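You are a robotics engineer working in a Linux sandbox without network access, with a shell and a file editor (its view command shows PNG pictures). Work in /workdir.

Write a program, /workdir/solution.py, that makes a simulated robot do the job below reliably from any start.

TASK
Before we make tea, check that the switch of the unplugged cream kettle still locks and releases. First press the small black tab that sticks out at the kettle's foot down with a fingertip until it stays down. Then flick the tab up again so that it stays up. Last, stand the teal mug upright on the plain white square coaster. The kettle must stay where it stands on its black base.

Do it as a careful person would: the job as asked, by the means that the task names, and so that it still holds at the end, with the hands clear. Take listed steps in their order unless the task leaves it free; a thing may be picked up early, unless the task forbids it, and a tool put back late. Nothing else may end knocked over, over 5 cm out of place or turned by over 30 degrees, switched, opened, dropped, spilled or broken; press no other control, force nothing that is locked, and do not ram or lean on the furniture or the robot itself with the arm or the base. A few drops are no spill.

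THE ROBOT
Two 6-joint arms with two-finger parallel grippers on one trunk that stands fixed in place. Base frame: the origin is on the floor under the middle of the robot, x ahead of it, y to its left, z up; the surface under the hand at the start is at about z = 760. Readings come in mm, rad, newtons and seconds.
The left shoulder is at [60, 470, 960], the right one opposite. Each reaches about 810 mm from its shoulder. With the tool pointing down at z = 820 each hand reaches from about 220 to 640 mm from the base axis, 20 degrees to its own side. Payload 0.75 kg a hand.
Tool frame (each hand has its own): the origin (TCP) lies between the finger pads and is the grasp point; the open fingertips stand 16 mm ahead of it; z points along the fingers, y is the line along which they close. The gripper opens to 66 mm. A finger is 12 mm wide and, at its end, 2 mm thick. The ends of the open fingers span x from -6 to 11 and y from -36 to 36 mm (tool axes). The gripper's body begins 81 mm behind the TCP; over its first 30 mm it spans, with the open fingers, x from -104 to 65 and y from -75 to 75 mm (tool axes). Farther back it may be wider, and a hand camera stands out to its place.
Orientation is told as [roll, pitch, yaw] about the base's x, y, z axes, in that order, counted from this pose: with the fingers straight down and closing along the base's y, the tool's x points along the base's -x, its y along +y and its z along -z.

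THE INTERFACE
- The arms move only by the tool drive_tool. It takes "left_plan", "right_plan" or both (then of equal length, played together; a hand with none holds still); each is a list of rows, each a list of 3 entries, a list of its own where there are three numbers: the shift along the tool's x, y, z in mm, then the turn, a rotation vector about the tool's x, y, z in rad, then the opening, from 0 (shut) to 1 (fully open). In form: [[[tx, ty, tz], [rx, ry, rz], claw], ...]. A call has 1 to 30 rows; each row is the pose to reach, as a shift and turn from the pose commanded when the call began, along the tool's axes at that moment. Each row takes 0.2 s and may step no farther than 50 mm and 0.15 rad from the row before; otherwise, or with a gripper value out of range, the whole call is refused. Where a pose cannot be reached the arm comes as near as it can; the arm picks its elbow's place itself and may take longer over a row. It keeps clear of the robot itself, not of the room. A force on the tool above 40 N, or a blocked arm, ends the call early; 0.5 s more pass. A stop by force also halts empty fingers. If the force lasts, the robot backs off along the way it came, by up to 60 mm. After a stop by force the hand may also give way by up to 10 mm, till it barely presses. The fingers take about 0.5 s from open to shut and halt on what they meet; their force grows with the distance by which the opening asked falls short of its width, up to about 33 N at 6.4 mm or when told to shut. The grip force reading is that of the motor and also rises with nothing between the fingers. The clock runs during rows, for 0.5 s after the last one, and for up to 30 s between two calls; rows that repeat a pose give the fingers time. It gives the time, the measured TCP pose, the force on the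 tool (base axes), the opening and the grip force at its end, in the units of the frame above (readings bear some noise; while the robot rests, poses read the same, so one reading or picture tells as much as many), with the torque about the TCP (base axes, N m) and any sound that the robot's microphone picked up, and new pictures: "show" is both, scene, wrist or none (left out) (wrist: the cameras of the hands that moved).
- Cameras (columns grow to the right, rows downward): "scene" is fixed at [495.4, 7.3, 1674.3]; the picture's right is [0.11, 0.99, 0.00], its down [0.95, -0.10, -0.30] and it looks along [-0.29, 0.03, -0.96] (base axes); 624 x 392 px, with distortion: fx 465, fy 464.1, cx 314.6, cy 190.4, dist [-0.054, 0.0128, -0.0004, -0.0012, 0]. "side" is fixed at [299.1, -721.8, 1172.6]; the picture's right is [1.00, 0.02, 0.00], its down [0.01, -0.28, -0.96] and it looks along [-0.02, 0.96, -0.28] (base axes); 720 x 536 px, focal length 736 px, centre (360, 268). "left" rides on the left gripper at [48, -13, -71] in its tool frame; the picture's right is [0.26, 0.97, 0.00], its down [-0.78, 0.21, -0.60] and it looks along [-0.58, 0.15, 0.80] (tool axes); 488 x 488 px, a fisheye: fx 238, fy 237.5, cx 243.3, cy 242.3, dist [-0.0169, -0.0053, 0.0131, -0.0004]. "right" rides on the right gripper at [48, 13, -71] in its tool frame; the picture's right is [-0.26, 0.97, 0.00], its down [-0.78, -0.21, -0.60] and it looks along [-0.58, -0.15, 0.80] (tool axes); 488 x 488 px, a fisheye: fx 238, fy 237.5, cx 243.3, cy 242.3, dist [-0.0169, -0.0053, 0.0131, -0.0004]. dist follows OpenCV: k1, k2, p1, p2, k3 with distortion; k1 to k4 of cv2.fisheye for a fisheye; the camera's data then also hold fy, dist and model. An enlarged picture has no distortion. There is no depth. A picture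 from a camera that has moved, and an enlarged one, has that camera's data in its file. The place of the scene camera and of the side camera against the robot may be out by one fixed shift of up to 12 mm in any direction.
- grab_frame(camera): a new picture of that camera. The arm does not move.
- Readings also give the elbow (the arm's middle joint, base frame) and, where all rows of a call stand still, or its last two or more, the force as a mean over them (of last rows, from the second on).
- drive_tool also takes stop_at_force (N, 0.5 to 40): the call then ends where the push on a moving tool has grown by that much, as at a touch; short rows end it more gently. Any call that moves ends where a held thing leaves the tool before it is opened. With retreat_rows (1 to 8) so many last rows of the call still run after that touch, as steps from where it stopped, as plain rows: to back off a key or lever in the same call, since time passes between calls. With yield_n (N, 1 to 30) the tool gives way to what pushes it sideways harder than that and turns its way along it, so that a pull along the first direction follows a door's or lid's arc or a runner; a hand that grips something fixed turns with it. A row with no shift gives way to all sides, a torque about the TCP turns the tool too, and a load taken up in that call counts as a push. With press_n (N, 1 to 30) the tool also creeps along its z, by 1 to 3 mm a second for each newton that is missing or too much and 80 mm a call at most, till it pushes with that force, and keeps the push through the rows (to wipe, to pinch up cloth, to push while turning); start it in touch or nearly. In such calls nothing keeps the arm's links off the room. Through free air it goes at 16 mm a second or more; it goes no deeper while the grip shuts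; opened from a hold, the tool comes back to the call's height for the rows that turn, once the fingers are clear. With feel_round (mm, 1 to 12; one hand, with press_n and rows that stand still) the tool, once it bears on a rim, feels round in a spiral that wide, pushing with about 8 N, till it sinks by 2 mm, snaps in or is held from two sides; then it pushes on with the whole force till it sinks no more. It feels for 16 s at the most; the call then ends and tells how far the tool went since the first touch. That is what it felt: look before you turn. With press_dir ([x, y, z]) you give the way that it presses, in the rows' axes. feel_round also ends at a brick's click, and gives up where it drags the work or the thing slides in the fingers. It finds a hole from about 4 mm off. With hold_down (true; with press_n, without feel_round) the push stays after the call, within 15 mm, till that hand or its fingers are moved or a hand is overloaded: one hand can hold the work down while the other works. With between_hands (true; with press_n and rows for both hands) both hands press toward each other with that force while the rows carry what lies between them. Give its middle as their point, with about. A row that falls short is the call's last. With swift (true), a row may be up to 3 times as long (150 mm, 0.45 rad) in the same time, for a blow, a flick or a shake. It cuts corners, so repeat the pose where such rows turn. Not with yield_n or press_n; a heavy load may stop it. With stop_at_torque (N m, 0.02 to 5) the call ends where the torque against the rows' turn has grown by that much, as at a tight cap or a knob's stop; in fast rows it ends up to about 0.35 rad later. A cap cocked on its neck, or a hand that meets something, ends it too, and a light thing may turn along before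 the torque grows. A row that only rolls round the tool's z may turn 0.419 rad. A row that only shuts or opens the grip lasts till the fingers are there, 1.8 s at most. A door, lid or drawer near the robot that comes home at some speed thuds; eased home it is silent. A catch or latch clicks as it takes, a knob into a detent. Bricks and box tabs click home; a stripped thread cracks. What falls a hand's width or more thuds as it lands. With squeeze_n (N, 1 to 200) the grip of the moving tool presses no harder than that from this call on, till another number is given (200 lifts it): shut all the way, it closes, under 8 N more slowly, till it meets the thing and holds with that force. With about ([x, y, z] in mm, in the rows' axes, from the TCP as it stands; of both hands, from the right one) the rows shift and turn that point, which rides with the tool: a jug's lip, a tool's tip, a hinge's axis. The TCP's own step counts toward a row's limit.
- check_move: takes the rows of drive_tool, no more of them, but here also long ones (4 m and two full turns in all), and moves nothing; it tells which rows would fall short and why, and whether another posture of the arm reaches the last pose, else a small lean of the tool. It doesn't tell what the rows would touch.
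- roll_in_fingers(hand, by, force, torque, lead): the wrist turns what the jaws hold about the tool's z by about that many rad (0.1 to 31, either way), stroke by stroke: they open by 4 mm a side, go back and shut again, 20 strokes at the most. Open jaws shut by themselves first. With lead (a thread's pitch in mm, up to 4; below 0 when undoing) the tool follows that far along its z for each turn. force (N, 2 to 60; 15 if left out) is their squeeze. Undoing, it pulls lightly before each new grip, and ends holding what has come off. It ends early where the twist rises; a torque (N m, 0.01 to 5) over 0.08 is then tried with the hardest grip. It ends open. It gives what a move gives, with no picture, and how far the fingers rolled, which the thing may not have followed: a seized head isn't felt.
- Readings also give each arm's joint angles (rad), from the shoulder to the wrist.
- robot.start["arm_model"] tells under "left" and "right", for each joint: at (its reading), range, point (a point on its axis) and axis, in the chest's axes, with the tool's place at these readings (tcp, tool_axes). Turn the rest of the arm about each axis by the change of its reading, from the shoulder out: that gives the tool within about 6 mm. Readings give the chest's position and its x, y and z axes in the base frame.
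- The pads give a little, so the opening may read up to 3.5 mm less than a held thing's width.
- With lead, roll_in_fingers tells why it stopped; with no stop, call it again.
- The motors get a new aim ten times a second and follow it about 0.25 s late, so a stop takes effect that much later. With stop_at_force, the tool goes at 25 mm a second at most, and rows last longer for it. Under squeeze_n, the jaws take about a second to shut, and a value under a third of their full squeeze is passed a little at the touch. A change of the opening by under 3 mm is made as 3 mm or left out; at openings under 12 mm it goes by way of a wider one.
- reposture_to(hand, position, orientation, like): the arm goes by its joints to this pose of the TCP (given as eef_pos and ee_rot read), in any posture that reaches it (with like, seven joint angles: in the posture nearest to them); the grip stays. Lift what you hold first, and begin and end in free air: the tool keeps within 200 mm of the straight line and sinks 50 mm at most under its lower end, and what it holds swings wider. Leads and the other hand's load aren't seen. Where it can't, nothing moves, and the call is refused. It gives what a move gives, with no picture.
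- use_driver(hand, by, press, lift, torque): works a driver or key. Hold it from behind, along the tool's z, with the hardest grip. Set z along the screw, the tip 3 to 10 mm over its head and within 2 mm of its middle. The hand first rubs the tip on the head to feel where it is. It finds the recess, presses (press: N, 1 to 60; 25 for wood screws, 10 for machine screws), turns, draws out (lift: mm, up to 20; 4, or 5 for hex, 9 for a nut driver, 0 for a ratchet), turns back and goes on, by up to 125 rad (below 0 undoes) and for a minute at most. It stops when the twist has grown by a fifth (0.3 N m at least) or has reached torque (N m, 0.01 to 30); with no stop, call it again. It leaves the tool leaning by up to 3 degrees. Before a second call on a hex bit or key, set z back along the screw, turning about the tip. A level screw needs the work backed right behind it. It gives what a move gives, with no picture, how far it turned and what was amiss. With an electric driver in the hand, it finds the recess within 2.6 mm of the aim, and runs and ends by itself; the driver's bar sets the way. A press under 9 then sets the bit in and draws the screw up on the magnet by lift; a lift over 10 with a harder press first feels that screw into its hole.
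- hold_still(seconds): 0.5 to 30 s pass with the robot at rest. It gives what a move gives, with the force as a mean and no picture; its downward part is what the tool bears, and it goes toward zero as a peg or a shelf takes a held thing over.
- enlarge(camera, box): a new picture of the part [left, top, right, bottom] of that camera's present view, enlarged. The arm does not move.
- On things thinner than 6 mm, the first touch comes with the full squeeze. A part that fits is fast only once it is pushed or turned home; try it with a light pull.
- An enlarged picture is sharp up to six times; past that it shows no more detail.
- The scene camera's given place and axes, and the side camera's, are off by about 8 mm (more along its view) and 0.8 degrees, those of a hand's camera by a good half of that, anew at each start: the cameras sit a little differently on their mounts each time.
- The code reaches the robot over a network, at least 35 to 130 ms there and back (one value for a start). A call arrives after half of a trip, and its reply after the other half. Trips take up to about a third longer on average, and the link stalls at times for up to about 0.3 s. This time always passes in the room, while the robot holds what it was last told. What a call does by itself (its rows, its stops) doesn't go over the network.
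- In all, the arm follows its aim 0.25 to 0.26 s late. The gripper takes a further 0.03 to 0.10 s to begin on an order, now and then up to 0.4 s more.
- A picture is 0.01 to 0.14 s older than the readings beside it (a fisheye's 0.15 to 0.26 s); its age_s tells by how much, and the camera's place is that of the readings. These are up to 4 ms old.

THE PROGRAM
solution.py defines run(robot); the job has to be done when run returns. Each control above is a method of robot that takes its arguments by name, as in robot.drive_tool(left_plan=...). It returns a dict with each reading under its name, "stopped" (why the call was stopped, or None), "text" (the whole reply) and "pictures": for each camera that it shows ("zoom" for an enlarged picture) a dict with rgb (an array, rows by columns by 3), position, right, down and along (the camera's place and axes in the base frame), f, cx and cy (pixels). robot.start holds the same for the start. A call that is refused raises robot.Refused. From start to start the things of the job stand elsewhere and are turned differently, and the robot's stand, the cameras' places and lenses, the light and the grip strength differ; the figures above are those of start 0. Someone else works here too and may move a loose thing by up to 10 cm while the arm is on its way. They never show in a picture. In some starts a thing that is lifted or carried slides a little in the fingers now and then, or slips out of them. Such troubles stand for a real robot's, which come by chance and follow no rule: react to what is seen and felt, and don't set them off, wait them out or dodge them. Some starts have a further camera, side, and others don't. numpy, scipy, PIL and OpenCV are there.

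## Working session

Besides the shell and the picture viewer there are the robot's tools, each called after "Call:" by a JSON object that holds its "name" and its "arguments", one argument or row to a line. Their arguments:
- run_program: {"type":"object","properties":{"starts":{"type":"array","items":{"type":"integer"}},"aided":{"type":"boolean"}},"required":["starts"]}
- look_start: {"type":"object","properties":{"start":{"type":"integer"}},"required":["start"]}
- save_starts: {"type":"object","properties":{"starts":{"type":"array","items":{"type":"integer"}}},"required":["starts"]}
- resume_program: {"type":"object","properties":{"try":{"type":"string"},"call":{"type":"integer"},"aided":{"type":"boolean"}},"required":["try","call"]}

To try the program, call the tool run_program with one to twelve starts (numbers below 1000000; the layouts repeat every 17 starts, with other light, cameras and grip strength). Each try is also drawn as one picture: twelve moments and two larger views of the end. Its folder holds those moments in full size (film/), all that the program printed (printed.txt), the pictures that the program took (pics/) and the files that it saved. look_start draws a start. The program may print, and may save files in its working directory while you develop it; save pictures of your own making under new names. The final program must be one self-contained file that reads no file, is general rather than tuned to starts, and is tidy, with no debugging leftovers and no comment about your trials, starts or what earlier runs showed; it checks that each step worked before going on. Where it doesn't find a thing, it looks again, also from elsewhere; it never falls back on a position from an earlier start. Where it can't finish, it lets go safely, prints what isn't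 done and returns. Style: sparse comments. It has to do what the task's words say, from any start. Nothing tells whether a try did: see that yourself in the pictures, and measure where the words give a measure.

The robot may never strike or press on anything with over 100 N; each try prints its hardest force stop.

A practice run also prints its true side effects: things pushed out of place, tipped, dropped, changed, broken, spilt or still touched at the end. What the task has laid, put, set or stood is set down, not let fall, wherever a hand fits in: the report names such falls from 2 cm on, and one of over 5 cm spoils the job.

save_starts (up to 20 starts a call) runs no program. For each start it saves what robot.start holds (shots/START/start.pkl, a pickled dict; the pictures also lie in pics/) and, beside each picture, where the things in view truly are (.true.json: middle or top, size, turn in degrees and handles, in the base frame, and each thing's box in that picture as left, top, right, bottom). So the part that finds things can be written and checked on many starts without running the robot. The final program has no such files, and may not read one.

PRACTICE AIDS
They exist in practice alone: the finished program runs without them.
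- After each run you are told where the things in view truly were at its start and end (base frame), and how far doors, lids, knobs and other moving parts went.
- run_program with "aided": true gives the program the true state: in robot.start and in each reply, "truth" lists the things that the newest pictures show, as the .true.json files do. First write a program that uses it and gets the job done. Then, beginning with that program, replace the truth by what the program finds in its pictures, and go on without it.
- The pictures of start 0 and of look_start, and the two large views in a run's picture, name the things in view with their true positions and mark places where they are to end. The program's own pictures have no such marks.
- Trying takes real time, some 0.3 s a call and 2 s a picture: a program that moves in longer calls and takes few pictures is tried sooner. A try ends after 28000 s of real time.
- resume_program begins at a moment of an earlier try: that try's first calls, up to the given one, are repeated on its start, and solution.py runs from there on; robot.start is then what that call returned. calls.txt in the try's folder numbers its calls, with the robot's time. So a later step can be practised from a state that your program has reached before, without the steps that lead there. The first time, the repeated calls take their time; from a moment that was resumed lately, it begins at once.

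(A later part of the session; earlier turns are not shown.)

View /workdir/pics/ov.png

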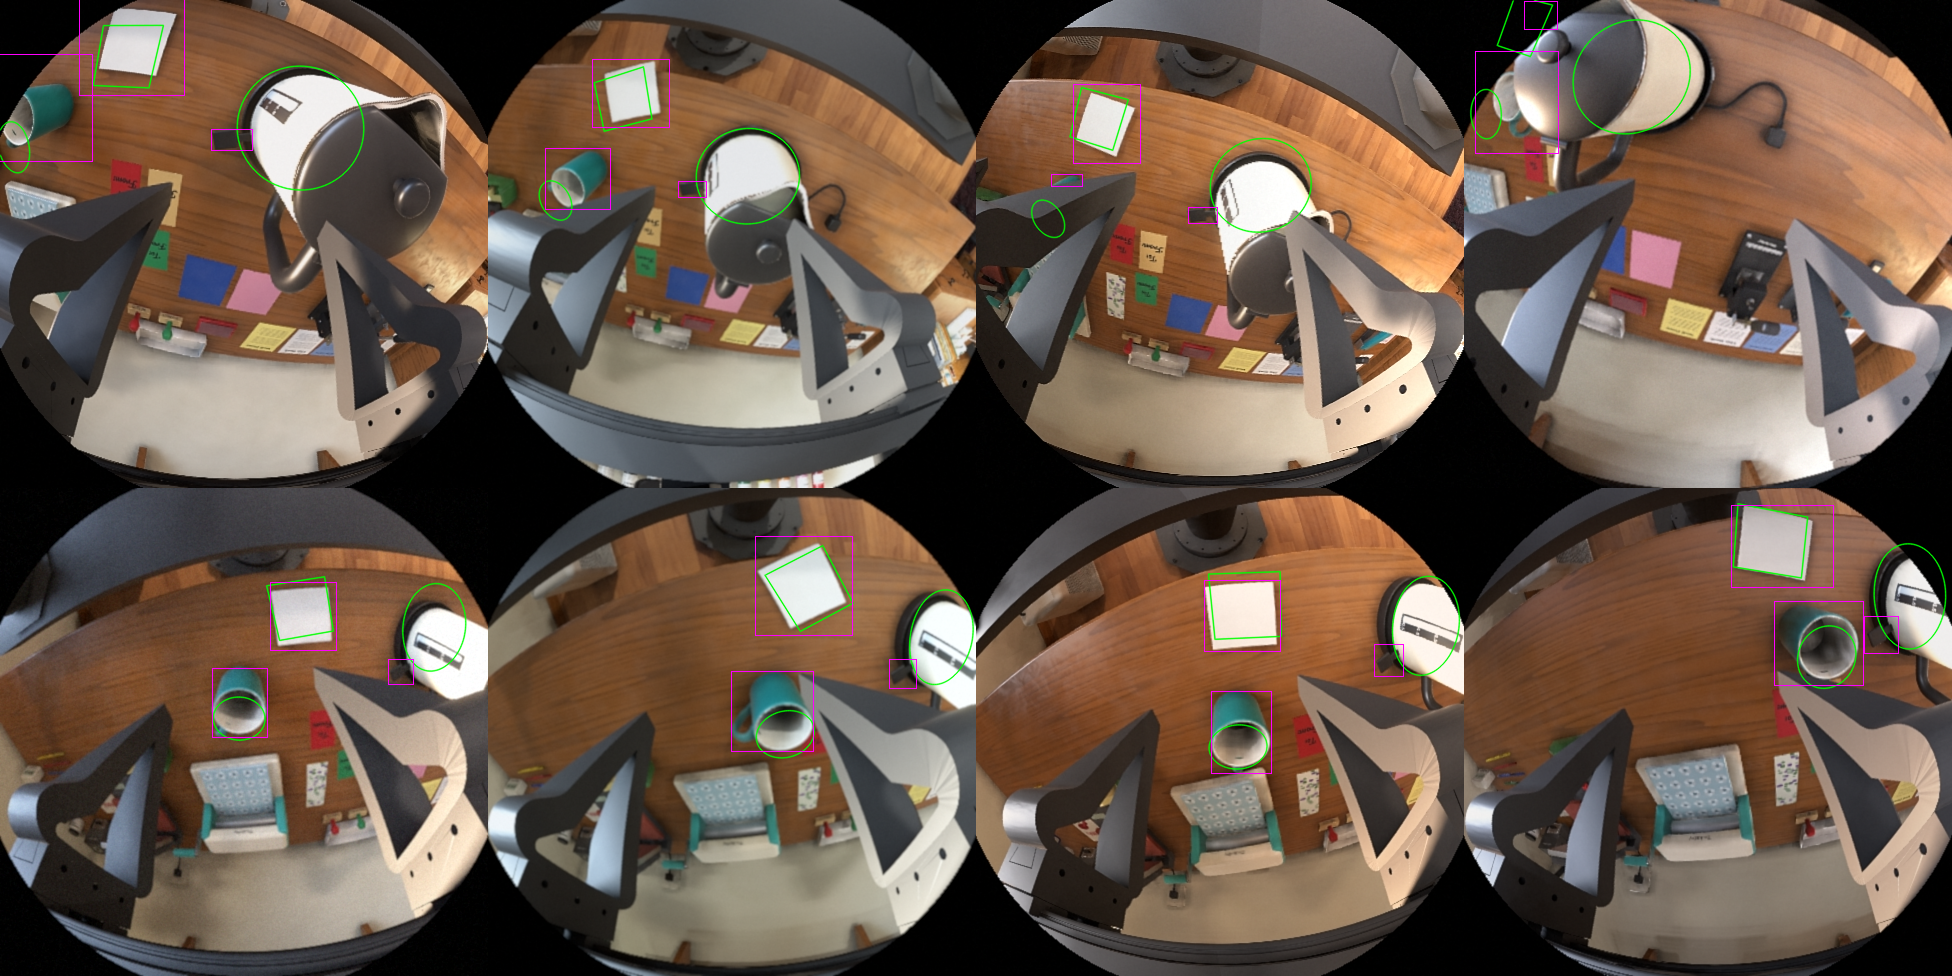

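```bash
cd /workdir; cat > dev/kin.py <<'E'
import numpy as np
from scipy.spatial.transform import Rotation as Rot
SH={'left':np.array([60,470,960.]),'right':np.array([60,-470,960.])}
L1,L2,L3=305.9,300.,199.7
def ik(hand,p,R):
    W=p-L3*R[:,2]; d=W-SH[hand]; h=np.hypot(d[0],d[1]); D=np.linalg.norm(d)
    if D>L1+L2-1: return None
    e=np.array([d[0]/h,d[1]/h,0]); n=np.array([-e[1],e[0],0])
    el=np.arctan2(d[2],h)+np.arccos((L1*L1+D*D-L2*L2)/(2*L1*D))
    E=SH[hand]+L1*(np.cos(el)*e+np.sin(el)*np.array([0,0,1.]))
    f=(W-E)/L2; j2=np.pi/2-el-0.1974
    b=np.cross(f,R[:,2]); j6=np.arctan2(np.linalg.norm(b),f@R[:,2]); b/=np.linalg.norm(b)
    j5=np.arctan2(np.cross(n,b)@f,n@b); j7=np.arctan2(np.cross(b,R[:,1])@R[:,2],b@R[:,1])
    return dict(j1=np.arctan2(e[1],e[0]),j2=j2,j5=j5,j6=j6,j7=j7,D=D,E=E,W=W)
def frame(head,tilt,roll):
    "z along heading/down; roll 0: x on the lower side"
    h=np.array([np.cos(head),np.sin(head),0]); z=np.sin(tilt)*h-np.cos(tilt)*np.array([0,0,1.])
    y=np.array([-h[1],h[0],0]); x=np.cross(y,z)
    return np.stack([x,y,z],1)@Rot.from_rotvec([0,0,roll]).as_matrix()
if __name__=='__main__':
    r=np.radians
    print(ik('right',np.array([276.6,-87.9,1081.8]),frame(0,0,0)))
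    for K in [(350,170),(350,270),(400,220),(400,270)]:
      tip=np.array([K[0]+115*np.cos(r(-65)),K[1]+115*np.sin(r(-65)),766])
      for hand in('right','left'):
        for head in (25,45,60,75,90,115):
          s=''
          for tilt in (40,50,60):
            for roll in (90,-90):
              R=frame(r(head),r(tilt),r(roll)); sg=-np.sign(R[2,1])
              p=tip-R@np.array([0,sg*25,16]); q=ik(hand,p,R)
              s+=' | '+(f"{q['j2']:.2f} {q['j5']:5.2f} {q['j6']:.2f} {q['j7']:5.2f}" if q else ' '*21)
          print(K,hand[0],f'{head:3d}',s)
    print(frame(r(60),r(50),r(90)).round(2))
E
python3 dev/kin.py
```

```text
{'j1': np.float64(1.0550954560404628), 'j2': np.float64(0.2914873019257773), 'j5': np.float64(0.0), 'j6': np.float64(1.743095424531259), 'j7': np.float64(1.0550954560404628), 'D': np.float64(544.3144495601784), 'E': array([ 130.84716186, -345.01984973, 1230.06564331]), 'W': array([ 276.6,  -87.9, 1281.5])}
(350, 170) r  25  | 0.92 -0.76 0.63  2.79 | 0.92 -0.76 0.63 -0.35 | 0.90 -1.22 0.57 -3.03 | 0.90 -1.22 0.57  0.11 | 0.91 -1.65 0.64 -2.59 | 0.91 -1.65 0.64  0.55
(350, 170) r  45  | 0.86 -0.52 0.36  2.27 | 0.86 -0.52 0.36 -0.87 | 0.83 -1.52 0.22 -3.00 | 0.83 -1.52 0.22  0.14 | 0.84 -2.38 0.38 -2.14 | 0.84 -2.38 0.38  1.00
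(350, 170) r  60  | 0.85  0.11 0.29  1.43 | 0.85  0.11 0.29 -1.72 | 0.82  2.08 0.05 -0.55 | 0.82  2.08 0.05  2.59 | 0.82  2.99 0.32 -1.46 | 0.82  2.99 0.32  1.69
(350, 170) r  75  | 0.87  0.62 0.41  0.70 | 0.87  0.62 0.41 -2.44 | 0.84  1.44 0.30 -0.12 | 0.84  1.44 0.30  3.02 | 0.85  2.16 0.43 -0.85 | 0.85  2.16 0.43  2.29
(350, 170) r  90  | 0.92  0.76 0.63  0.35 | 0.92  0.76 0.63 -2.79 | 0.90  1.23 0.57 -0.11 | 0.90  1.23 0.57  3.03 | 0.91  1.66 0.64 -0.55 | 0.91  1.66 0.64  2.59
(350, 170) r 115  | 1.09  0.74 1.07  0.08 | 1.09  0.74 1.07 -3.06 | 1.09  0.98 1.05 -0.13 | 1.09  0.98 1.05  3.01 | 1.11  1.21 1.08 -0.32 | 1.11  1.21 1.08  2.82
(350, 170) l  25  | 0.83  0.80 1.10 -0.39 | 0.83  0.80 1.10  2.75 | 0.88  0.97 1.19 -0.54 | 0.88  0.97 1.19  2.61 | 0.95  1.11 1.30 -0.64 | 0.95  1.11 1.30  2.50
(350, 170) l  45  | 0.97  0.67 1.41 -0.52 | 0.97  0.67 1.41  2.62 | 1.06  0.80 1.53 -0.57 | 1.06  0.80 1.53  2.57 | 1.16  0.93 1.66 -0.58 | 1.16  0.93 1.66  2.56
(350, 170) l  60  | 1.10  0.58 1.64 -0.62 | 1.10  0.58 1.64  2.52 | 1.26  0.72 1.83 -0.58 | 1.26  0.72 1.83  2.56 |                       |                      
(350, 170) l  75  | 1.32  0.52 1.95 -0.70 | 1.32  0.52 1.95  2.44 |                       |                       |                       |                      
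(350, 170) l  90  |                       |                       |                       |                       |                       |                      
(350, 170) l 115  |                       |                       |                       |                       |                       |                      
(350, 270) r  25  |                       |                       |                       |                       | 1.29 -1.13 0.78  3.06 | 1.29 -1.13 0.78 -0.09
(350, 270) r  45  |                       |                       | 1.15 -0.67 0.47  2.43 | 1.15 -0.67 0.47 -0.71 | 1.10 -1.44 0.34 -3.08 | 1.10 -1.44 0.34  0.07
(350, 270) r  60  | 1.27 -0.04 0.72  1.63 | 1.27 -0.04 0.72 -1.51 | 1.11 -0.11 0.30  1.71 | 1.11 -0.11 0.30 -1.44 | 1.06 -2.24 0.05 -2.45 | 1.06 -2.24 0.05  0.70
(350, 270) r  75  | 1.33  0.24 0.82  1.20 | 1.33  0.24 0.82 -1.95 | 1.13  0.58 0.40  0.84 | 1.13  0.58 0.40 -2.30 | 1.08  1.52 0.26 -0.10 | 1.08  1.52 0.26  3.04
(350, 270) r  90  |                       |                       | 1.24  0.76 0.69  0.51 | 1.24  0.76 0.69 -2.63 | 1.17  1.26 0.57  0.01 | 1.17  1.26 0.57 -3.13
(350, 270) r 115  |                       |                       |                       |                       |                       |                      
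(350, 270) l  25  | 0.62  0.96 0.89 -0.55 | 0.62  0.96 0.89  2.59 | 0.67  1.13 1.01 -0.74 | 0.67  1.13 1.01  2.40 | 0.74  1.26 1.14 -0.89 | 0.74  1.26 1.14  2.25
(350, 270) l  45  | 0.71  0.76 1.14 -0.64 | 0.71  0.76 1.14  2.50 | 0.78  0.88 1.27 -0.75 | 0.78  0.88 1.27  2.39 | 0.87  0.99 1.41 -0.83 | 0.87  0.99 1.41  2.32
(350, 270) l  60  | 0.79  0.64 1.33 -0.74 | 0.79  0.64 1.33  2.40 | 0.88  0.74 1.47 -0.79 | 0.88  0.74 1.47  2.35 | 0.98  0.84 1.62 -0.82 | 0.98  0.84 1.62  2.32
(350, 270) l  75  | 0.87  0.53 1.50 -0.85 | 0.87  0.53 1.50  2.29 | 0.98  0.62 1.67 -0.87 | 0.98  0.62 1.67  2.28 | 1.10  0.72 1.85 -0.85 | 1.10  0.72 1.85  2.29
(350, 270) l  90  | 0.94  0.41 1.65 -0.99 | 0.94  0.41 1.65  2.16 | 1.08  0.50 1.87 -0.97 | 1.08  0.50 1.87  2.18 | 1.25  0.61 2.09 -0.89 | 1.25  0.61 2.09  2.25
(350, 270) l 115  | 1.04  0.21 1.85 -1.26 | 1.04  0.21 1.85  1.88 | 1.26  0.28 2.16 -1.21 | 1.26  0.28 2.16  1.93 |                       |                      
(400, 220) r  25  | 1.32 -0.50 0.95  2.41 | 1.32 -0.50 0.95 -0.74 | 1.16 -0.88 0.68  2.80 | 1.16 -0.88 0.68 -0.34 | 1.12 -1.34 0.62 -3.02 | 1.12 -1.34 0.62  0.12
(400, 220) r  45  | 1.14 -0.26 0.63  1.97 | 1.14 -0.26 0.63 -1.17 | 1.05 -0.67 0.31  2.38 | 1.05 -0.67 0.31 -0.76 | 1.02 -1.85 0.24 -2.72 | 1.02 -1.85 0.24  0.42
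(400, 220) r  60  | 1.13  0.09 0.58  1.44 | 1.13  0.09 0.58 -1.70 | 1.03  0.27 0.23  1.25 | 1.03  0.27 0.23 -1.89 | 1.00  2.51 0.12 -0.98 | 1.00  2.51 0.12  2.16
(400, 220) r  75  | 1.18  0.39 0.70  0.97 | 1.18  0.39 0.70 -2.18 | 1.07  0.82 0.43  0.53 | 1.07  0.82 0.43 -2.62 | 1.04  1.60 0.37 -0.26 | 1.04  1.60 0.37  2.88
(400, 220) r  90  |                       |                       | 1.18  0.87 0.73  0.32 | 1.18  0.87 0.73 -2.82 | 1.14  1.30 0.66 -0.10 | 1.14  1.30 0.66  3.04
(400, 220) r 115  |                       |                       |                       |                       |                       |                      
(400, 220) l  25  | 0.78  0.86 0.99 -0.35 | 0.78  0.86 0.99  2.79 | 0.82  1.05 1.07 -0.54 | 0.82  1.05 1.07  2.61 | 0.88  1.21 1.18 -0.68 | 0.88  1.21 1.18  2.46
(400, 220) l  45  | 0.91  0.72 1.28 -0.47 | 0.91  0.72 1.28  2.67 | 0.98  0.86 1.39 -0.56 | 0.98  0.86 1.39  2.58 | 1.06  0.99 1.51 -0.61 | 1.06  0.99 1.51  2.53
(400, 220) l  60  | 1.02  0.63 1.51 -0.57 | 1.02  0.63 1.51  2.57 | 1.13  0.76 1.66 -0.59 | 1.13  0.76 1.66  2.56 | 1.27  0.89 1.81 -0.55 | 1.27  0.89 1.81  2.59
(400, 220) l  75  | 1.17  0.54 1.76 -0.67 | 1.17  0.54 1.76  2.47 |                       |                       |                       |                      
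(400, 220) l  90  |                       |                       |                       |                       |                       |                      
(400, 220) l 115  |                       |                       |                       |                       |                       |                      
(400, 270) r  25  |                       |                       |                       |                       |                       |                      
(400, 270) r  45  |                       |                       | 1.32 -0.41 0.59  2.11 | 1.32 -0.41 0.59 -1.03 | 1.20 -1.09 0.30  2.80 | 1.20 -1.09 0.30 -0.34
(400, 270) r  60  |                       |                       | 1.27  0.05 0.47  1.50 | 1.27  0.05 0.47 -1.64 | 1.17  0.32 0.09  1.23 | 1.17  0.32 0.09 -1.91
(400, 270) r  75  |                       |                       | 1.37  0.45 0.66  0.97 | 1.37  0.45 0.66 -2.18 | 1.21  1.10 0.36  0.30 | 1.21  1.10 0.36 -2.84
(400, 270) r  90  |                       |                       |                       |                       |                       |                      
(400, 270) r 115  |                       |                       |                       |                       |                       |                      
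(400, 270) l  25  | 0.68  0.95 0.88 -0.43 | 0.68  0.95 0.88  2.72 | 0.72  1.15 0.98 -0.64 | 0.72  1.15 0.98  2.50 | 0.79  1.30 1.10 -0.80 | 0.79  1.30 1.10  2.34
(400, 270) l  45  | 0.79  0.77 1.16 -0.53 | 0.79  0.77 1.16  2.61 | 0.85  0.91 1.27 -0.64 | 0.85  0.91 1.27  2.50 | 0.93  1.03 1.39 -0.72 | 0.93  1.03 1.39  2.42
(400, 270) l  60  | 0.88  0.66 1.36 -0.63 | 0.88  0.66 1.36  2.51 | 0.96  0.78 1.50 -0.68 | 0.96  0.78 1.50  2.46 | 1.06  0.89 1.63 -0.70 | 1.06  0.89 1.63  2.44
(400, 270) l  75  | 0.97  0.56 1.56 -0.74 | 0.97  0.56 1.56  2.40 | 1.09  0.67 1.74 -0.74 | 1.09  0.67 1.74  2.41 | 1.24  0.80 1.91 -0.69 | 1.24  0.80 1.91  2.45
(400, 270) l  90  | 1.08  0.46 1.76 -0.87 | 1.08  0.46 1.76  2.27 | 1.28  0.58 2.01 -0.79 | 1.28  0.58 2.01  2.35 |                       |                      
(400, 270) l 115  | 1.29  0.28 2.09 -1.13 | 1.29  0.28 2.09  2.01 |                       |                       |                       |                      
[[-0.87  0.32  0.38]
 [ 0.5   0.56  0.66]
 [-0.    0.77 -0.64]]
```

```bash
cd /workdir; cat > dev/xlib.py <<'E'
import numpy as np, pickle
from scipy.spatial.transform import Rotation as Rot
np.set_printoptions(precision=1,suppress=True,linewidth=200)
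R0=np.diag([-1.,1,-1]); rad=np.radians
def frame(head,tilt,roll):
    h=np.array([np.cos(head),np.sin(head),0]); z=np.sin(tilt)*h-np.cos(tilt)*np.array([0,0,1.])
    y=np.array([-h[1],h[0],0]); x=np.cross(y,z)
    return np.stack([x,y,z],1)@Rot.from_rotvec([0,0,roll]).as_matrix()
LOG=[]
class Arm:
    def __init__(s,robot,hand):
        s.r=robot; s.h=hand; s.last=robot.start; s.pc,s.Rc=s.pose(); s.claw=1.
    def pose(s):
        return np.array(s.last[s.h+'_eef_pos']),Rot.from_euler('xyz',s.last[s.h+'_ee_rot']).as_matrix()@R0
    def go(s,p,R=None,claw=None,step=40,hold=0,tag='',**kw):
        R=s.Rc if R is None else R
        if claw is not None: s.claw=claw
        p=np.array(p,float)
        d=s.Rc.T@(p-s.pc); w=Rot.from_matrix(s.Rc.T@R).as_rotvec()
        n=int(max(1,np.ceil(np.linalg.norm(d)/step),np.ceil(np.linalg.norm(w)/0.13)))
        rows=[[(d*k/n).tolist(),(w*k/n).tolist(),s.claw] for k in range(1,n+1)]
        rows+=[rows[-1]]*hold
        s.last=s.r.drive_tool(**{s.h+'_plan':rows},**kw)
        s.pc,s.Rc=p,R; s.rep(tag); return s.last
    def rep(s,tag=''):
        pm,Rm=s.pose(); L=s.last
        sw=[t['now'] for t in L.get('truth',[]) if t['name']=='kettle switch']
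        print(f"{tag:8s} t={L['t']:.1f} {s.h[0]} p={pm} e={pm-s.pc} er={np.degrees(Rot.from_matrix(Rm@s.Rc.T).as_rotvec())} F={np.array(L[s.h+'_force'])} w={L[s.h+'_gripper_width']} gf={L[s.h+'_gripper_force']} stop={L['stopped']} sw={sw}",[l for l in L['text'].split('\n') if not l.startswith(('left_','right_','t:','chest'))])
    def settle(s,p,R,n=3,**kw):
        s.go(p,R,**kw)
        for _ in range(n):
            pm,Rm=s.pose()
            if np.linalg.norm(pm-p)<1: break
            s.go(s.pc+(p-pm),R@Rm.T@s.Rc,tag='fix')
def snap(robot,cam,tag,box=None):
    r=robot.grab_frame(camera=cam) if box is None else robot.enlarge(camera=cam,box=box)
    LOG.append((tag,cam,r)); pickle.dump(LOG,open('log.pkl','wb')); return r
def things(r): return {t['name']:t for t in r['truth']}
E
cat > dev/x1.py <<'E'
def run(robot):
    T=things(robot.start); K=np.array(T['kettle base']['centre'],float)
    L=Arm(robot,'left'); Rr=Arm(robot,'right')
    Rr.go([300,-330,1100],tag='park')
    u=np.array([np.cos(rad(-65)),np.sin(rad(-65)),0]); tab=K+115*u; tab[2]=801
    L.go([L.pc[0],L.pc[1],1090],tag='up')
    L.go([tab[0]-80,tab[1]-60,1090],frame(rad(-50),0,rad(-90)),tag='over')
    R=frame(rad(50),rad(50),rad(-90)); sg=-np.sign(R[2,1]); off=np.array([0,sg*25,16.])
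    print('sg',sg)
    L.go([tab[0]-90,tab[1]-90,980],R,tag='turn')
    snap(robot,'left','open')
    snap(robot,'scene','s')
    snap(robot,'side','s')
    L.settle(tab-R@off-100*R[:,2],R,claw=50/66,tag='100'); snap(robot,'left','100')
    L.settle(tab-R@off-50*R[:,2],R,tag='50'); snap(robot,'left','50')
    L.settle(tab-R@off-25*R[:,2],R,tag='25'); snap(robot,'left','25')
    r=snap(robot,'side','25'); snap(robot,'side','25z',[300,230,540,410]); snap(robot,'left','25z',[100,80,340,320])
    print(r['text']); print(r.keys())
E
cat dev/xlib.py dev/x1.py > solution.py
```

```text
(no output)
```

Call:
{"name": "run_program", "arguments": {
  "starts": [0],
  "aided": true
}}

```text
start 0: the program ran to its end; ended at 23 s after 25 calls; force stops 0; side effects: none; picture: runs/002_start0/film.png
truly, at the start (base frame, mm): kettle switch middle [397.0, 169.0, 798.0], turned to 0.0 degrees (shut 0.0, open 14.0); mug middle [419.0, -135.0, 807.0], turned -41.0 degrees; blank coaster middle [292.0, 1.0, 762.0], turned 0.0 degrees; kettle lid middle [353.0, 270.0, 975.0], turned to -0.0 degrees (shut 0.0, open 82.0); kettle middle [381.0, 267.0, 874.0], turned -5.0 degrees; kettle base middle [350.0, 270.0, 771.0], turned -5.0 degrees; gift tag middle [530.0, 100.0, 761.0], turned -86.0 degrees; gift tag middle [530.0, 30.0, 761.0], turned -88.0 degrees; kettle cord middle [344.0, 423.0, 769.0]; kettle plug middle [390.0, 470.0, 774.0], turned -90.0 degrees; gift tag middle [645.0, 100.0, 761.0], turned -85.0 degrees; blank card middle [700.0, 215.0, 761.0], turned -89.0 degrees; blank card middle [700.0, 330.0, 761.0], turned -89.0 degrees; seal press lever middle [637.0, 530.0, 912.0], turned to -0.0 degrees (shut 0.0, open 38.0)
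truly, at the end (base frame, mm): kettle switch middle [397.0, 169.0, 798.0], turned to 0.0 degrees (shut 0.0, open 14.0); mug middle [419.0, -135.0, 807.0], turned -41.0 degrees; blank coaster middle [292.0, 1.0, 762.0], turned 0.0 degrees; kettle lid middle [353.0, 270.0, 975.0], turned to -0.0 degrees (shut 0.0, open 82.0); kettle middle [381.0, 267.0, 874.0], turned -5.0 degrees; gift tag middle [530.0, 100.0, 761.0], turned -86.0 degrees; gift tag middle [530.0, 30.0, 761.0], turned -88.0 degrees; kettle base middle [350.0, 270.0, 771.0], turned -5.0 degrees; gift tag middle [645.0, 100.0, 761.0], turned -85.0 degrees; bookmark middle [710.0, 20.0, 761.0], turned -90.0 degrees; tape dispenser middle [520.0, -380.0, 796.0], turned -90.0 degrees; kettle cord middle [344.0, 423.0, 769.0]; embosser plate middle [655.0, -170.0, 796.0], slid to 0.0 (shut 0.0, open 185.0); blank card middle [700.0, 215.0, 761.0], turned -89.0 degrees; kettle plug middle [390.0, 470.0, 774.0], turned -90.0 degrees
truly, parts that move: kettle switch turns from 0 (shut) to 14 (open) degrees: 0 at the start, 0 to 0 on the way, 0 at the end; kettle lid turns from 0 (shut) to 82 (open) degrees: -0 at the start, -0 to -0 on the way, -0 at the end; seal press lever turns from 0 (shut) to 38 (open) degrees: -0 at the start, -0 to -0 on the way, -0 at the end; embosser plate slides from 0 (shut) to 185 (open) mm: 0 at the start, 0 to 0 on the way, 0 at the end
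 304.7] er=[  3.9  59.  -92.3] F=[  8.  -16.2   2.5] w=49.9 gf=0.0 stop=None sw=[0.0] ['left hand out of reach, approached as far as the arm can: row 6 (row 6: joint 6 at its end (1 is at the shoulder); short by 26.0 mm and 0.14 rad)', "left joints allow a turn about the tool's z of: [6.109, 0.0]"]
fix      t=16.5 l p=[357.3  72.6 955.3] e=[ -64.1 -255.4  397.5] er=[   7.    78.4 -125.8] F=[  5.6 -11.9   2.1] w=49.9 gf=0.0 stop=None sw=[0.0] ['left hand out of reach, approached as far as the arm can: row 1 (row 1: joint 6 at its end (1 is at the shoulder); short by 19.0 mm and 0.105 rad)', "left joints allow a turn about the tool's z of: [6.109, 0.0]"]
fix      t=17.4 l p=[357.2  73.  955.7] e=[ -83.3 -321.7  490.6] er=[ -9.8 -90.1 147.3] F=[-1.   5.6 -2.8] w=49.9 gf=0.0 stop=None sw=[0.0] ['left hand out of reach, approached as far as the arm can: row 1 (row 1: joint 6 at its end (1 is at the shoulder); short by 19.0 mm and 0.105 rad)', "left joints allow a turn about the tool's z of: [6.109, 0.0]"]
25       t=19.3 l p=[ 357.9   16.  1064.5] e=[ -30.8 -138.   218. ] er=[  3.5  38.2 -62.7] F=[-4.1  6.8  0. ] w=49.9 gf=0.0 stop=None sw=[0.0] ['left hand out of reach, approached as far as the arm can: row 6 (row 6: the arm is stretched; short by 22.0 mm and 0.122 rad)', "left joints allow a turn about the tool's z of: [5.236, -0.873]"]
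fix      t=21.2 l p=[370.3  77.6 940.3] e=[ -49.3 -214.4  311.8] er=[  6.1  60.3 -94.4] F=[  7.  -15.2   2.4] w=49.9 gf=0.0 stop=None sw=[0.0] ['left hand out of reach, approached as far as the arm can: row 6 (row 6: joint 6 at its end (1 is at the shoulder); short by 25.0 mm and 0.122 rad)', "left joints allow a turn about the tool's z of: [6.109, 0.0]"]
fix      t=22.0 l p=[371.2  77.6 940.8] e=[ -66.8 -290.9  406.1] er=[  10.    79.8 -127.5] F=[  6.8 -12.3   3.5] w=49.9 gf=0.0 stop=None sw=[0.0] ['left hand out of reach, approached as far as the arm can: row 1 (row 1: joint 6 at its end (1 is at the shoulder); short by 20.0 mm and 0.105 rad)', "left joints allow a turn about the tool's z of: [6.109, 0.0]"]
fix      t=22.9 l p=[371.4  77.5 940.7] e=[ -84.2 -367.4  500.3] er=[-12.7 -89.1 144.9] F=[  4.6 -10.1   2.8] w=49.9 gf=0.1 stop=None sw=[0.0] ['left hand out of reach, approached as far as the arm can: row 1 (row 1: joint 6 at its end (1 is at the shoulder); short by 20.0 mm and 0.105 rad)', "left joints allow a turn about the tool's z of: [6.109, 0.0]"]
taken
dict_keys(['stopped', 'text', 'taken', 'truth', 'pictures'])
```

```bash
cd /workdir; ls -R runs | head -60; cut -c1-420 runs/002_start0/printed.txt | head -12; head -c 1500 runs/002_start0/calls.txt
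```

```text
runs:
002_start0

runs/002_start0:
calls.txt
film
film.png
log.pkl
pics
printed.txt
solution.py

runs/002_start0/film:
00_0s.png
01_0s.png
02_5s.png
03_5s.png
04_8s.png
05_8s.png
06_14s.png
07_14s.png
08_19s.png
09_19s.png
10_23s.png
11_23s.png

runs/002_start0/pics:
000_left.json
000_left.png
000_right.json
000_right.png
000_scene.json
000_scene.png
000_side.json
000_side.png
006_left.json
006_left.png
007_scene.json
007_scene.png
008_side.json
008_side.png
013_left.json
013_left.png
019_left.json
019_left.png
025_left.json
025_left.png
026_side.json
026_side.png
027_zoom.json
027_zoom.png
028_zoom.json
028_zoom.png
park     t=2.0 r p=[ 302.1 -326.5 1098.5] e=[ 2.1  3.5 -1.5] er=[0.3 0.3 0.1] F=[10.8  6.2  5.8] w=65.9 gf=0.1 stop=None sw=[0.0] ["right joints allow a turn about the tool's z of: [2.443, -3.491]"]
up       t=3.0 l p=[ 372.2  189.7 1091.6] e=[-1.5  1.1  1.6] er=[-0.2 -0.3 -0.1] F=[-12.3  11.6  -9.4] w=65.9 gf=0.1 stop=None sw=[0.0] ["left joints allow a turn about the tool's z of: [3.665, -2.269]"]
over     t=5.1 l p=[ 318.4  107.4 1092.7] e=[-0.2  1.6  2.7] er=[ 0.  -0.2 -0.2] F=[-8.  13.  -9.5] w=65.9 gf=0.0 stop=None sw=[0.0] ["left joints allow a turn about the tool's z of: [4.712, -1.396]"]
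sg 1.0
turn     t=7.9 l p=[ 312.3   87.2 1021.2] e=[ 3.7 11.4 41.2] er=[  1.5  20.3 -33.8] F=[-3.3 18.9 -4.4] w=65.9 gf=0.0 stop=None sw=[0.0] ['left hand out of reach, approached as far as the arm can: row 11 (row 11: joint 6 at its end (1 is at the shoulder); short by 9.0 mm and 0.14 rad)', "left joints allow a turn about the tool's z of: [6.109, 0.0]"]
100      t=9.6 l p=[ 316.    86.1 1016.3] e=[-35.8 -23.9 121.6] er=[  1.3  20.3 -33.8] F=[ 0.6 -3.1  7.6] w=49.9 gf=0.0 stop=None sw=[0.0] ['left hand out of reach, approached as far as the arm can: row 1 (row 1: joint 6 at its end (1 is at the shoulder); short by 24.0 mm and 0.0 rad)', "left joints allow a turn about the tool's z of: [6.109, 0.0]"]
fix      t=10.4 l p=[ 316.5   86.2 1014.8] e=[-71.1 -47.7 241.7] er=[  2.7  40.7 -67.6] F=[0.  1.  4.3] w=49.9 gf=0.0 stop=None sw=[0.0] ['left hand out of reach, approached as far as the arm can: row 1 (row 1: joint 6 at its end (1 is at the shoulder); short by 21.0 mm and 0.105 rad)', "left joints allow a turn about the tool's z of: [6.109, 0.0]"]
fix      t=11.2 l p=[ 316.6   86.2 1014.3] e=[-106.3  -71.5  361.3] er=[   4.2   61.1 -101.4] F=[ 0.5 -3.1  5.6] w=49.9 gf=0.0 stop=None sw=[0.0] ['left hand out of reach, approached as far as the arm can: row 1 (row 1: joint 6 at its end (1 is at the shoulder); short by 21.0 mm and 0.105 rad)', "left joints allow a turn about the tool's z of: [6.109, 0.0]"]
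fix      t=12.1 l p=[ 317.3   86.7 1013.1] e=[-140.8  -94.9  479.6] er=[   5.7   81.6 -135.1] F=[-0.6  2.4  3.9] w=49.9 gf=0.0 stop=None sw=[0.0] ['left hand out of reach, approached as far as the arm can: row 1 (row 1: joint 6 at its end (1 is at the shoulder); short by 21.0 mm and 0.105 rad)', "left joints allow a turn about the tool's z of: [6.109, 0.0]"]
50       t=13.8 l p=[ 350.6   17.5 1074.6] e=[ -25.8 -121.9  212. ] er=[  1.7  36.7 -60.7] F=[-6.7 14.3 -5. ] w=49.9 gf=0.1 stop=None sw=[0.0] ['left hand out of reach, approached as far as the arm can: row 5 (row 5: the arm is stretched; short by 8.0 mm and 0.052 rad)', "left joints allow a turn about the tool's z of: [5.236, -0.873]"]
fix      t=15.7 l p=[357.3  72.6 955.3] e=[ -45.  -188.6  304.7] er=[  3.9  59.  -92.3] F=[  8.  -16.2   2.5] w=49.9 gf=0.0 stop=None sw=[0.0] ['left hand out of reach, approached as far as the arm can: row 6 (row 6: joint 6 at its end (1 is at the shoulder); short by 26.0 mm and 0.14 rad)', "left joints allow a turn about the tool's z of: [6.109, 0.0]"]
fix      t=16.5 l p=[357.3  72.6 955.3] e=[ -64.1 -255.4  397.5] er=[   7.    78.4 -125.8] F=[  5.6 -11.9   2.1] w=49.9 gf=0.0 stop=None sw=[0.0] ['left hand out of reach, approached as far as the arm can: row 1 (row 1: joint 6 at its end (1 is at the shoulder); short by 19.0 mm and 0.105 rad)', "left joints allow a turn about the tool's z of: [6.109, 0.0]"]
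1 2.0 s drive_tool
2 3.0 s drive_tool
3 5.1 s drive_tool
4 7.9 s drive_tool
5 8.0 s grab_frame
6 8.1 s grab_frame
7 8.2 s grab_frame
8 9.6 s drive_tool
9 10.4 s drive_tool
10 11.2 s drive_tool
11 12.1 s drive_tool
12 12.2 s grab_frame
13 13.8 s drive_tool
14 15.7 s drive_tool
15 16.5 s drive_tool
16 17.4 s drive_tool
17 17.5 s grab_frame
18 19.3 s drive_tool
19 21.2 s drive_tool
20 22.0 s drive_tool
21 22.9 s drive_tool
22 23.0 s grab_frame
23 23.1 s grab_frame
24 23.2 s enlarge
25 23.3 s enlarge
```

View /workdir/runs/002_start0/film.png

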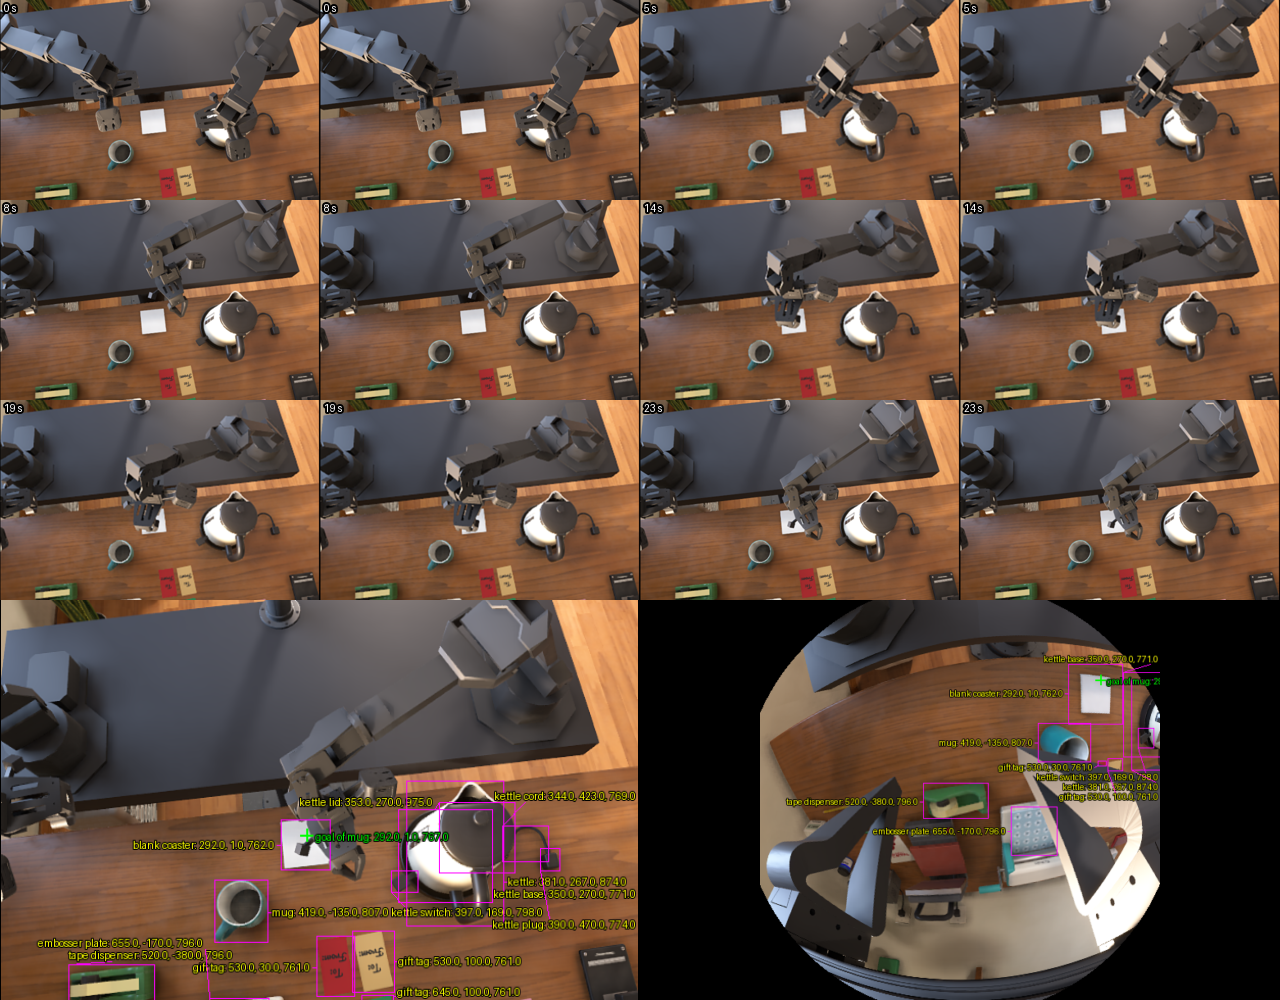

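```bash
cd /workdir; cat > dev/xlib.py <<'E'
import numpy as np, pickle
from scipy.spatial.transform import Rotation as Rot
np.set_printoptions(precision=1,suppress=True,linewidth=200)
R0=np.diag([-1.,1,-1]); rad=np.radians
SH={'left':np.array([60,470,960.]),'right':np.array([60,-470,960.])}
L1,L2,L3=305.9,300.,199.7
def unit(v): return v/np.linalg.norm(v)
def bend(hand,p,z):
    W=p-L3*z; d=W-SH[hand]; h=np.hypot(d[0],d[1]); D=min(np.linalg.norm(d),605)
    e=np.array([d[0]/h,d[1]/h,0])
    el=np.arctan2(d[2],h)+np.arccos((L1*L1+D*D-L2*L2)/(2*L1*D))
    E=SH[hand]+L1*(np.cos(el)*e+np.sin(el)*np.array([0,0,1.]))
    return unit(np.cross(W-E,z))
def j7(hand,p,R):
    b=bend(hand,p,R[:,2]); return np.arctan2(np.cross(b,R[:,1])@R[:,2],b@R[:,1])
def rolled(hand,p,z,a):
    b=bend(hand,p,z); return np.stack([np.cross(b,z),b,z],1)@Rot.from_rotvec([0,0,a]).as_matrix()
def frame(head,tilt,roll):
    h=np.array([np.cos(head),np.sin(head),0]); z=np.sin(tilt)*h-np.cos(tilt)*np.array([0,0,1.])
    y=np.array([-h[1],h[0],0]); x=np.cross(y,z)
    return np.stack([x,y,z],1)@Rot.from_rotvec([0,0,roll]).as_matrix()
LOG=[]
class Arm:
    def __init__(s,robot,hand):
        s.r=robot; s.h=hand; s.last=robot.start; s.pc,s.Rc=s.pose(); s.claw=s.last[hand+'_gripper_width']/66; s.claw=min(s.claw,1)
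    def pose(s):
        return np.array(s.last[s.h+'_eef_pos']),Rot.from_euler('xyz',s.last[s.h+'_ee_rot']).as_matrix()@R0
    def path(s,P,hold=0,tag='',**kw):
        rows=[[(s.Rc.T@(p-s.pc)).tolist(),Rot.from_matrix(s.Rc.T@R).as_rotvec().tolist(),s.claw] for p,R in P]
        rows+=[rows[-1]]*hold
        s.last=s.r.drive_tool(**{s.h+'_plan':rows},**kw)
        s.pc,s.Rc=P[-1]; s.rep(tag)
        assert 'out of reach' not in s.last['text']
        return s.last
    def go(s,p,R=None,claw=None,step=40,**kw):
        R=s.Rc if R is None else R
        if claw is not None: s.claw=claw
        p=np.array(p,float); w=Rot.from_matrix(s.Rc.T@R).as_rotvec()
        n=int(max(1,np.ceil(np.linalg.norm(p-s.pc)/step),np.ceil(np.linalg.norm(w)/0.13)))
        return s.path([(s.pc+(p-s.pc)*k/n,s.Rc@Rot.from_rotvec(w*k/n).as_matrix()) for k in range(1,n+1)],**kw)
    def swing(s,p,R,**kw):
        p=np.array(p,float); a0,a1=j7(s.h,s.pc,s.Rc),j7(s.h,p,R)
        for n in range(3,90):
            P=[]
            for t in np.arange(n+1)/n:
                q=s.pc+(p-s.pc)*t; P.append((q,rolled(s.h,q,unit(s.Rc[:,2]*(1-t)+R[:,2]*t),a0+(a1-a0)*t)))
            if all(np.linalg.norm(b[0]-a[0])<40 and Rot.from_matrix(a[1].T@b[1]).magnitude()<.12 for a,b in zip(P,P[1:])): break
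        P=P[1:]
        for i in range(0,len(P),14): s.path(P[i:i+14],**kw)
    def rep(s,tag=''):
        pm,Rm=s.pose(); L=s.last
        sw=[t['now'] for t in L.get('truth',[]) if t['name']=='kettle switch']
        print(f"{tag:6s} t={L['t']:.1f} {s.h[0]} p={pm} e={pm-s.pc} er={np.degrees(Rot.from_matrix(Rm@s.Rc.T).as_rotvec())} F={np.array(L[s.h+'_force'])} w={L[s.h+'_gripper_width']} gf={L[s.h+'_gripper_force']} stop={L['stopped']} sw={sw}",*[l for l in L['text'].split('\n') if not l.startswith(('left_','right_','t:','chest','left joints','right joints'))])
    def settle(s,p,R,n=3,**kw):
        pm,Rm=s.pose()
        s.go(s.pc+(p-pm),R@Rm.T@s.Rc,**kw)
        for _ in range(n):
            pm,Rm=s.pose()
            if np.linalg.norm(pm-p)<1: break
            s.go(s.pc+(p-pm),R@Rm.T@s.Rc,tag='fix')
        print('   miss',s.pose()[0]-p)
def snap(robot,cam,tag,box=None,arm=None):
    r=robot.grab_frame(camera=cam) if box is None else robot.enlarge(camera=cam,box=box)
    LOG.append((tag,cam,r,arm.last if arm else None)); pickle.dump(LOG,open('log.pkl','wb')); return r
def things(r): return {t['name']:t for t in r['truth']}
E
cat > dev/x1.py <<'E'
def run(robot):
    T=things(robot.start); K=np.array(T['kettle base']['centre'],float)
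    L=Arm(robot,'left'); Rr=Arm(robot,'right')
    Rr.go([300,-330,1100],tag='park')
    u=np.array([np.cos(rad(-65)),np.sin(rad(-65)),0]); tab=K+115*u; tab[2]=801
    L.go([L.pc[0],L.pc[1],1090],tag='up')
    L.go([tab[0]-80,tab[1]-70,1090],tag='over')
    R=frame(rad(50),rad(50),rad(-90)); sg=-np.sign(R[2,1]); off=np.array([0,sg*25,16.])
    L.swing([tab[0]-90,tab[1]-90,980],R,tag='turn')
    snap(robot,'left','open',arm=L)
    snap(robot,'scene','s')
    L.settle(tab-R@off-100*R[:,2],R,claw=50/66,tag='100'); snap(robot,'left','100',arm=L)
    L.settle(tab-R@off-50*R[:,2],R,tag='50'); snap(robot,'left','50',arm=L)
    L.settle(tab-R@off-25*R[:,2],R,tag='25'); snap(robot,'left','25',arm=L)
    r=snap(robot,'side','25'); snap(robot,'side','25z',[300,230,540,410]); snap(robot,'left','25z',[100,80,340,320],arm=L)
E
cat dev/xlib.py dev/x1.py > solution.py
```

```text
(no output)
```

Call:
{"name": "run_program", "arguments": {
  "starts": [0],
  "aided": true
}}

```text
start 0: the program ran to its end; ended at 18 s after 18 calls; force stops 0; side effects: none; picture: runs/003_start0/film.png
truly, at the start (base frame, mm): kettle switch middle [397.0, 169.0, 798.0], turned to 0.0 degrees (shut 0.0, open 14.0); mug middle [419.0, -135.0, 807.0], turned -41.0 degrees; blank coaster middle [292.0, 1.0, 762.0], turned 0.0 degrees; kettle lid middle [353.0, 270.0, 975.0], turned to -0.0 degrees (shut 0.0, open 82.0); kettle middle [381.0, 267.0, 874.0], turned -5.0 degrees; kettle base middle [350.0, 270.0, 771.0], turned -5.0 degrees; gift tag middle [530.0, 100.0, 761.0], turned -86.0 degrees; gift tag middle [530.0, 30.0, 761.0], turned -88.0 degrees; kettle cord middle [344.0, 423.0, 769.0]; kettle plug middle [390.0, 470.0, 774.0], turned -90.0 degrees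; gift tag middle [645.0, 100.0, 761.0], turned -85.0 degrees; blank card middle [700.0, 215.0, 761.0], turned -89.0 degrees; blank card middle [700.0, 330.0, 761.0], turned -89.0 degrees; seal press lever middle [637.0, 530.0, 912.0], turned to -0.0 degrees (shut 0.0, open 38.0)
truly, at the end (base frame, mm): kettle switch middle [397.0, 169.0, 798.0], turned to 0.0 degrees (shut 0.0, open 14.0); mug middle [419.0, -135.0, 807.0], turned -41.0 degrees; blank coaster middle [292.0, 1.0, 762.0], turned 0.0 degrees; kettle middle [381.0, 267.0, 874.0], turned -5.0 degrees; kettle base middle [350.0, 270.0, 771.0], turned -5.0 degrees; gift tag middle [530.0, 100.0, 761.0], turned -86.0 degrees; kettle lid middle [353.0, 270.0, 975.0], turned to -0.0 degrees (shut 0.0, open 82.0); gift tag middle [530.0, 30.0, 761.0], turned -88.0 degrees; gift tag middle [645.0, 100.0, 761.0], turned -85.0 degrees; kettle cord middle [344.0, 423.0, 769.0]; blank card middle [700.0, 215.0, 761.0], turned -89.0 degrees; kettle plug middle [390.0, 470.0, 774.0], turned -90.0 degrees; bookmark middle [710.0, 20.0, 761.0], turned -90.0 degrees; blank card middle [700.0, 330.0, 761.0], turned -89.0 degrees; tape dispenser middle [520.0, -380.0, 796.0], turned -90.0 degrees; embosser plate middle [655.0, -170.0, 796.0], slid to 0.0 (shut 0.0, open 185.0)
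truly, parts that move: kettle switch turns from 0 (shut) to 14 (open) degrees: 0 at the start, 0 to 0 on the way, 0 at the end; kettle lid turns from 0 (shut) to 82 (open) degrees: -0 at the start, -0 to -0 on the way, -0 at the end; seal press lever turns from 0 (shut) to 38 (open) degrees: -0 at the start, -0 to -0 on the way, -0 at the end; embosser plate slides from 0 (shut) to 185 (open) mm: 0 at the start, 0 to 0 on the way, 0 at the end
park   t=2.0 r p=[ 302.1 -326.9 1098.5] e=[ 2.1  3.1 -1.5] er=[0.3 0.3 0.1] F=[10.8  6.2  5.8] w=65.9 gf=0.1 stop=None sw=[0.0]
up     t=3.0 l p=[ 372.2  189.7 1091.6] e=[-1.5  1.1  1.6] er=[-0.2 -0.3 -0.1] F=[-12.3  11.6  -9.4] w=65.9 gf=0.1 stop=None sw=[0.0]
over   t=4.3 l p=[ 318.9   98.1 1092.4] e=[0.3 2.3 2.4] er=[-0.  -0.3  0. ] F=[-12.5  16.7 -12.1] w=65.9 gf=0.1 stop=None sw=[0.0]
turn   t=7.9 l p=[ 314.4   87.9 1050.6] e=[-0.1  0.4  5.9] er=[-0.7 -0.4  0.2] F=[-1.4  3.9  2.3] w=65.9 gf=0.1 stop=None sw=[0.0]
turn   t=11.3 l p=[ 310.8   78.8 1004.2] e=[ 0.4 -0.5  4.8] er=[-0.8 -0.8  0.4] F=[-2.   5.8  1.3] w=65.9 gf=0.0 stop=None sw=[0.0]
turn   t=13.1 l p=[309.6  76.5 983. ] e=[1.  0.7 3. ] er=[-0.3 -0.2  0.4] F=[-6.1 23.2 -3.4] w=65.9 gf=0.1 stop=None sw=[0.0]
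100    t=14.6 l p=[350.5 106.3 898.7] e=[-0.3 -3.   7. ] er=[-0.7 -0.3 -0.1] F=[ 0.7 -3.5  5.1] w=49.9 gf=0.0 stop=None sw=[0.0]
fix    t=15.4 l p=[352.1 110.  894.4] e=[-0.  -3.   6.7] er=[-0.8 -0.4 -0.1] F=[ 0.8 -3.3  5.3] w=49.9 gf=0.1 stop=None sw=[0.0]
   miss [ 0.3 -0.  -0.3]
50     t=16.5 l p=[376.7 139.1 863. ] e=[ 0.2 -3.3  7.1] er=[-0.8 -0.6 -0.1] F=[ 0.8 -3.5  5.5] w=49.9 gf=0.0 stop=None sw=[0.0]
   miss [ 0.3 -0.3  0.4]
25     t=17.6 l p=[389.5 153.9 847.1] e=[ 1.  -3.4  7.7] er=[-0.6 -0.4  0.2] F=[ 0.  -3.9  4.6] w=49.9 gf=0.1 stop=None sw=[0.0]
   miss [ 0.8 -0.1  0.6]
```

```bash
cd /workdir; cat > dev/mont.py <<'E'
import sys,glob
from PIL import Image, ImageDraw
out=sys.argv[1]; cols=int(sys.argv[2]); H=int(sys.argv[3]); fs=sys.argv[4:]
ims=[Image.open(f).convert('RGB') for f in fs]
ims=[i.resize((int(i.width*H/i.height),H),Image.LANCZOS) for i in ims]
W=max(i.width for i in ims)
M=Image.new('RGB',(W*cols,H*((len(ims)+cols-1)//cols)))
for k,i in enumerate(ims):
    ImageDraw.Draw(i).text((3,3),'/'.join(fs[k].split('/')[-3::2]),fill=(255,255,0)); M.paste(i,((k%cols)*W,(k//cols)*H))
M.save(out)
E
ls runs/003_start0/pics; cd runs/003_start0/pics; python3 /workdir/dev/mont.py /workdir/pics/a.png 4 488 $(ls 0[0-9][0-9]_left.png | tail -4); cat *zoom.json
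```

```text
000_left.json
000_left.png
000_right.json
000_right.png
000_scene.json
000_scene.png
000_side.json
000_side.png
009_left.json
009_left.png
010_scene.json
010_scene.png
013_left.json
013_left.png
015_left.json
015_left.png
017_left.json
017_left.png
018_side.json
018_side.png
019_zoom.json
019_zoom.png
020_zoom.json
020_zoom.png
{"position": [299.1, -721.8, 1172.6], "right": [0.9998, 0.0197, 0.0], "down": [0.0055, -0.2765, -0.961], "along": [-0.019, 0.9608, -0.2766], "f": 2192.6, "cx": 181.3, "cy": 113.2, "age_s": 0.07}{"position": [397.3, 88.8, 901.6], "right": [-0.2044, -0.6382, -0.7423], "down": [-0.972, 0.0426, 0.231], "along": [-0.1158, 0.7687, -0.629], "f": 349.1, "cx": 303.2, "cy": 347.1, "age_s": 0.186}
```

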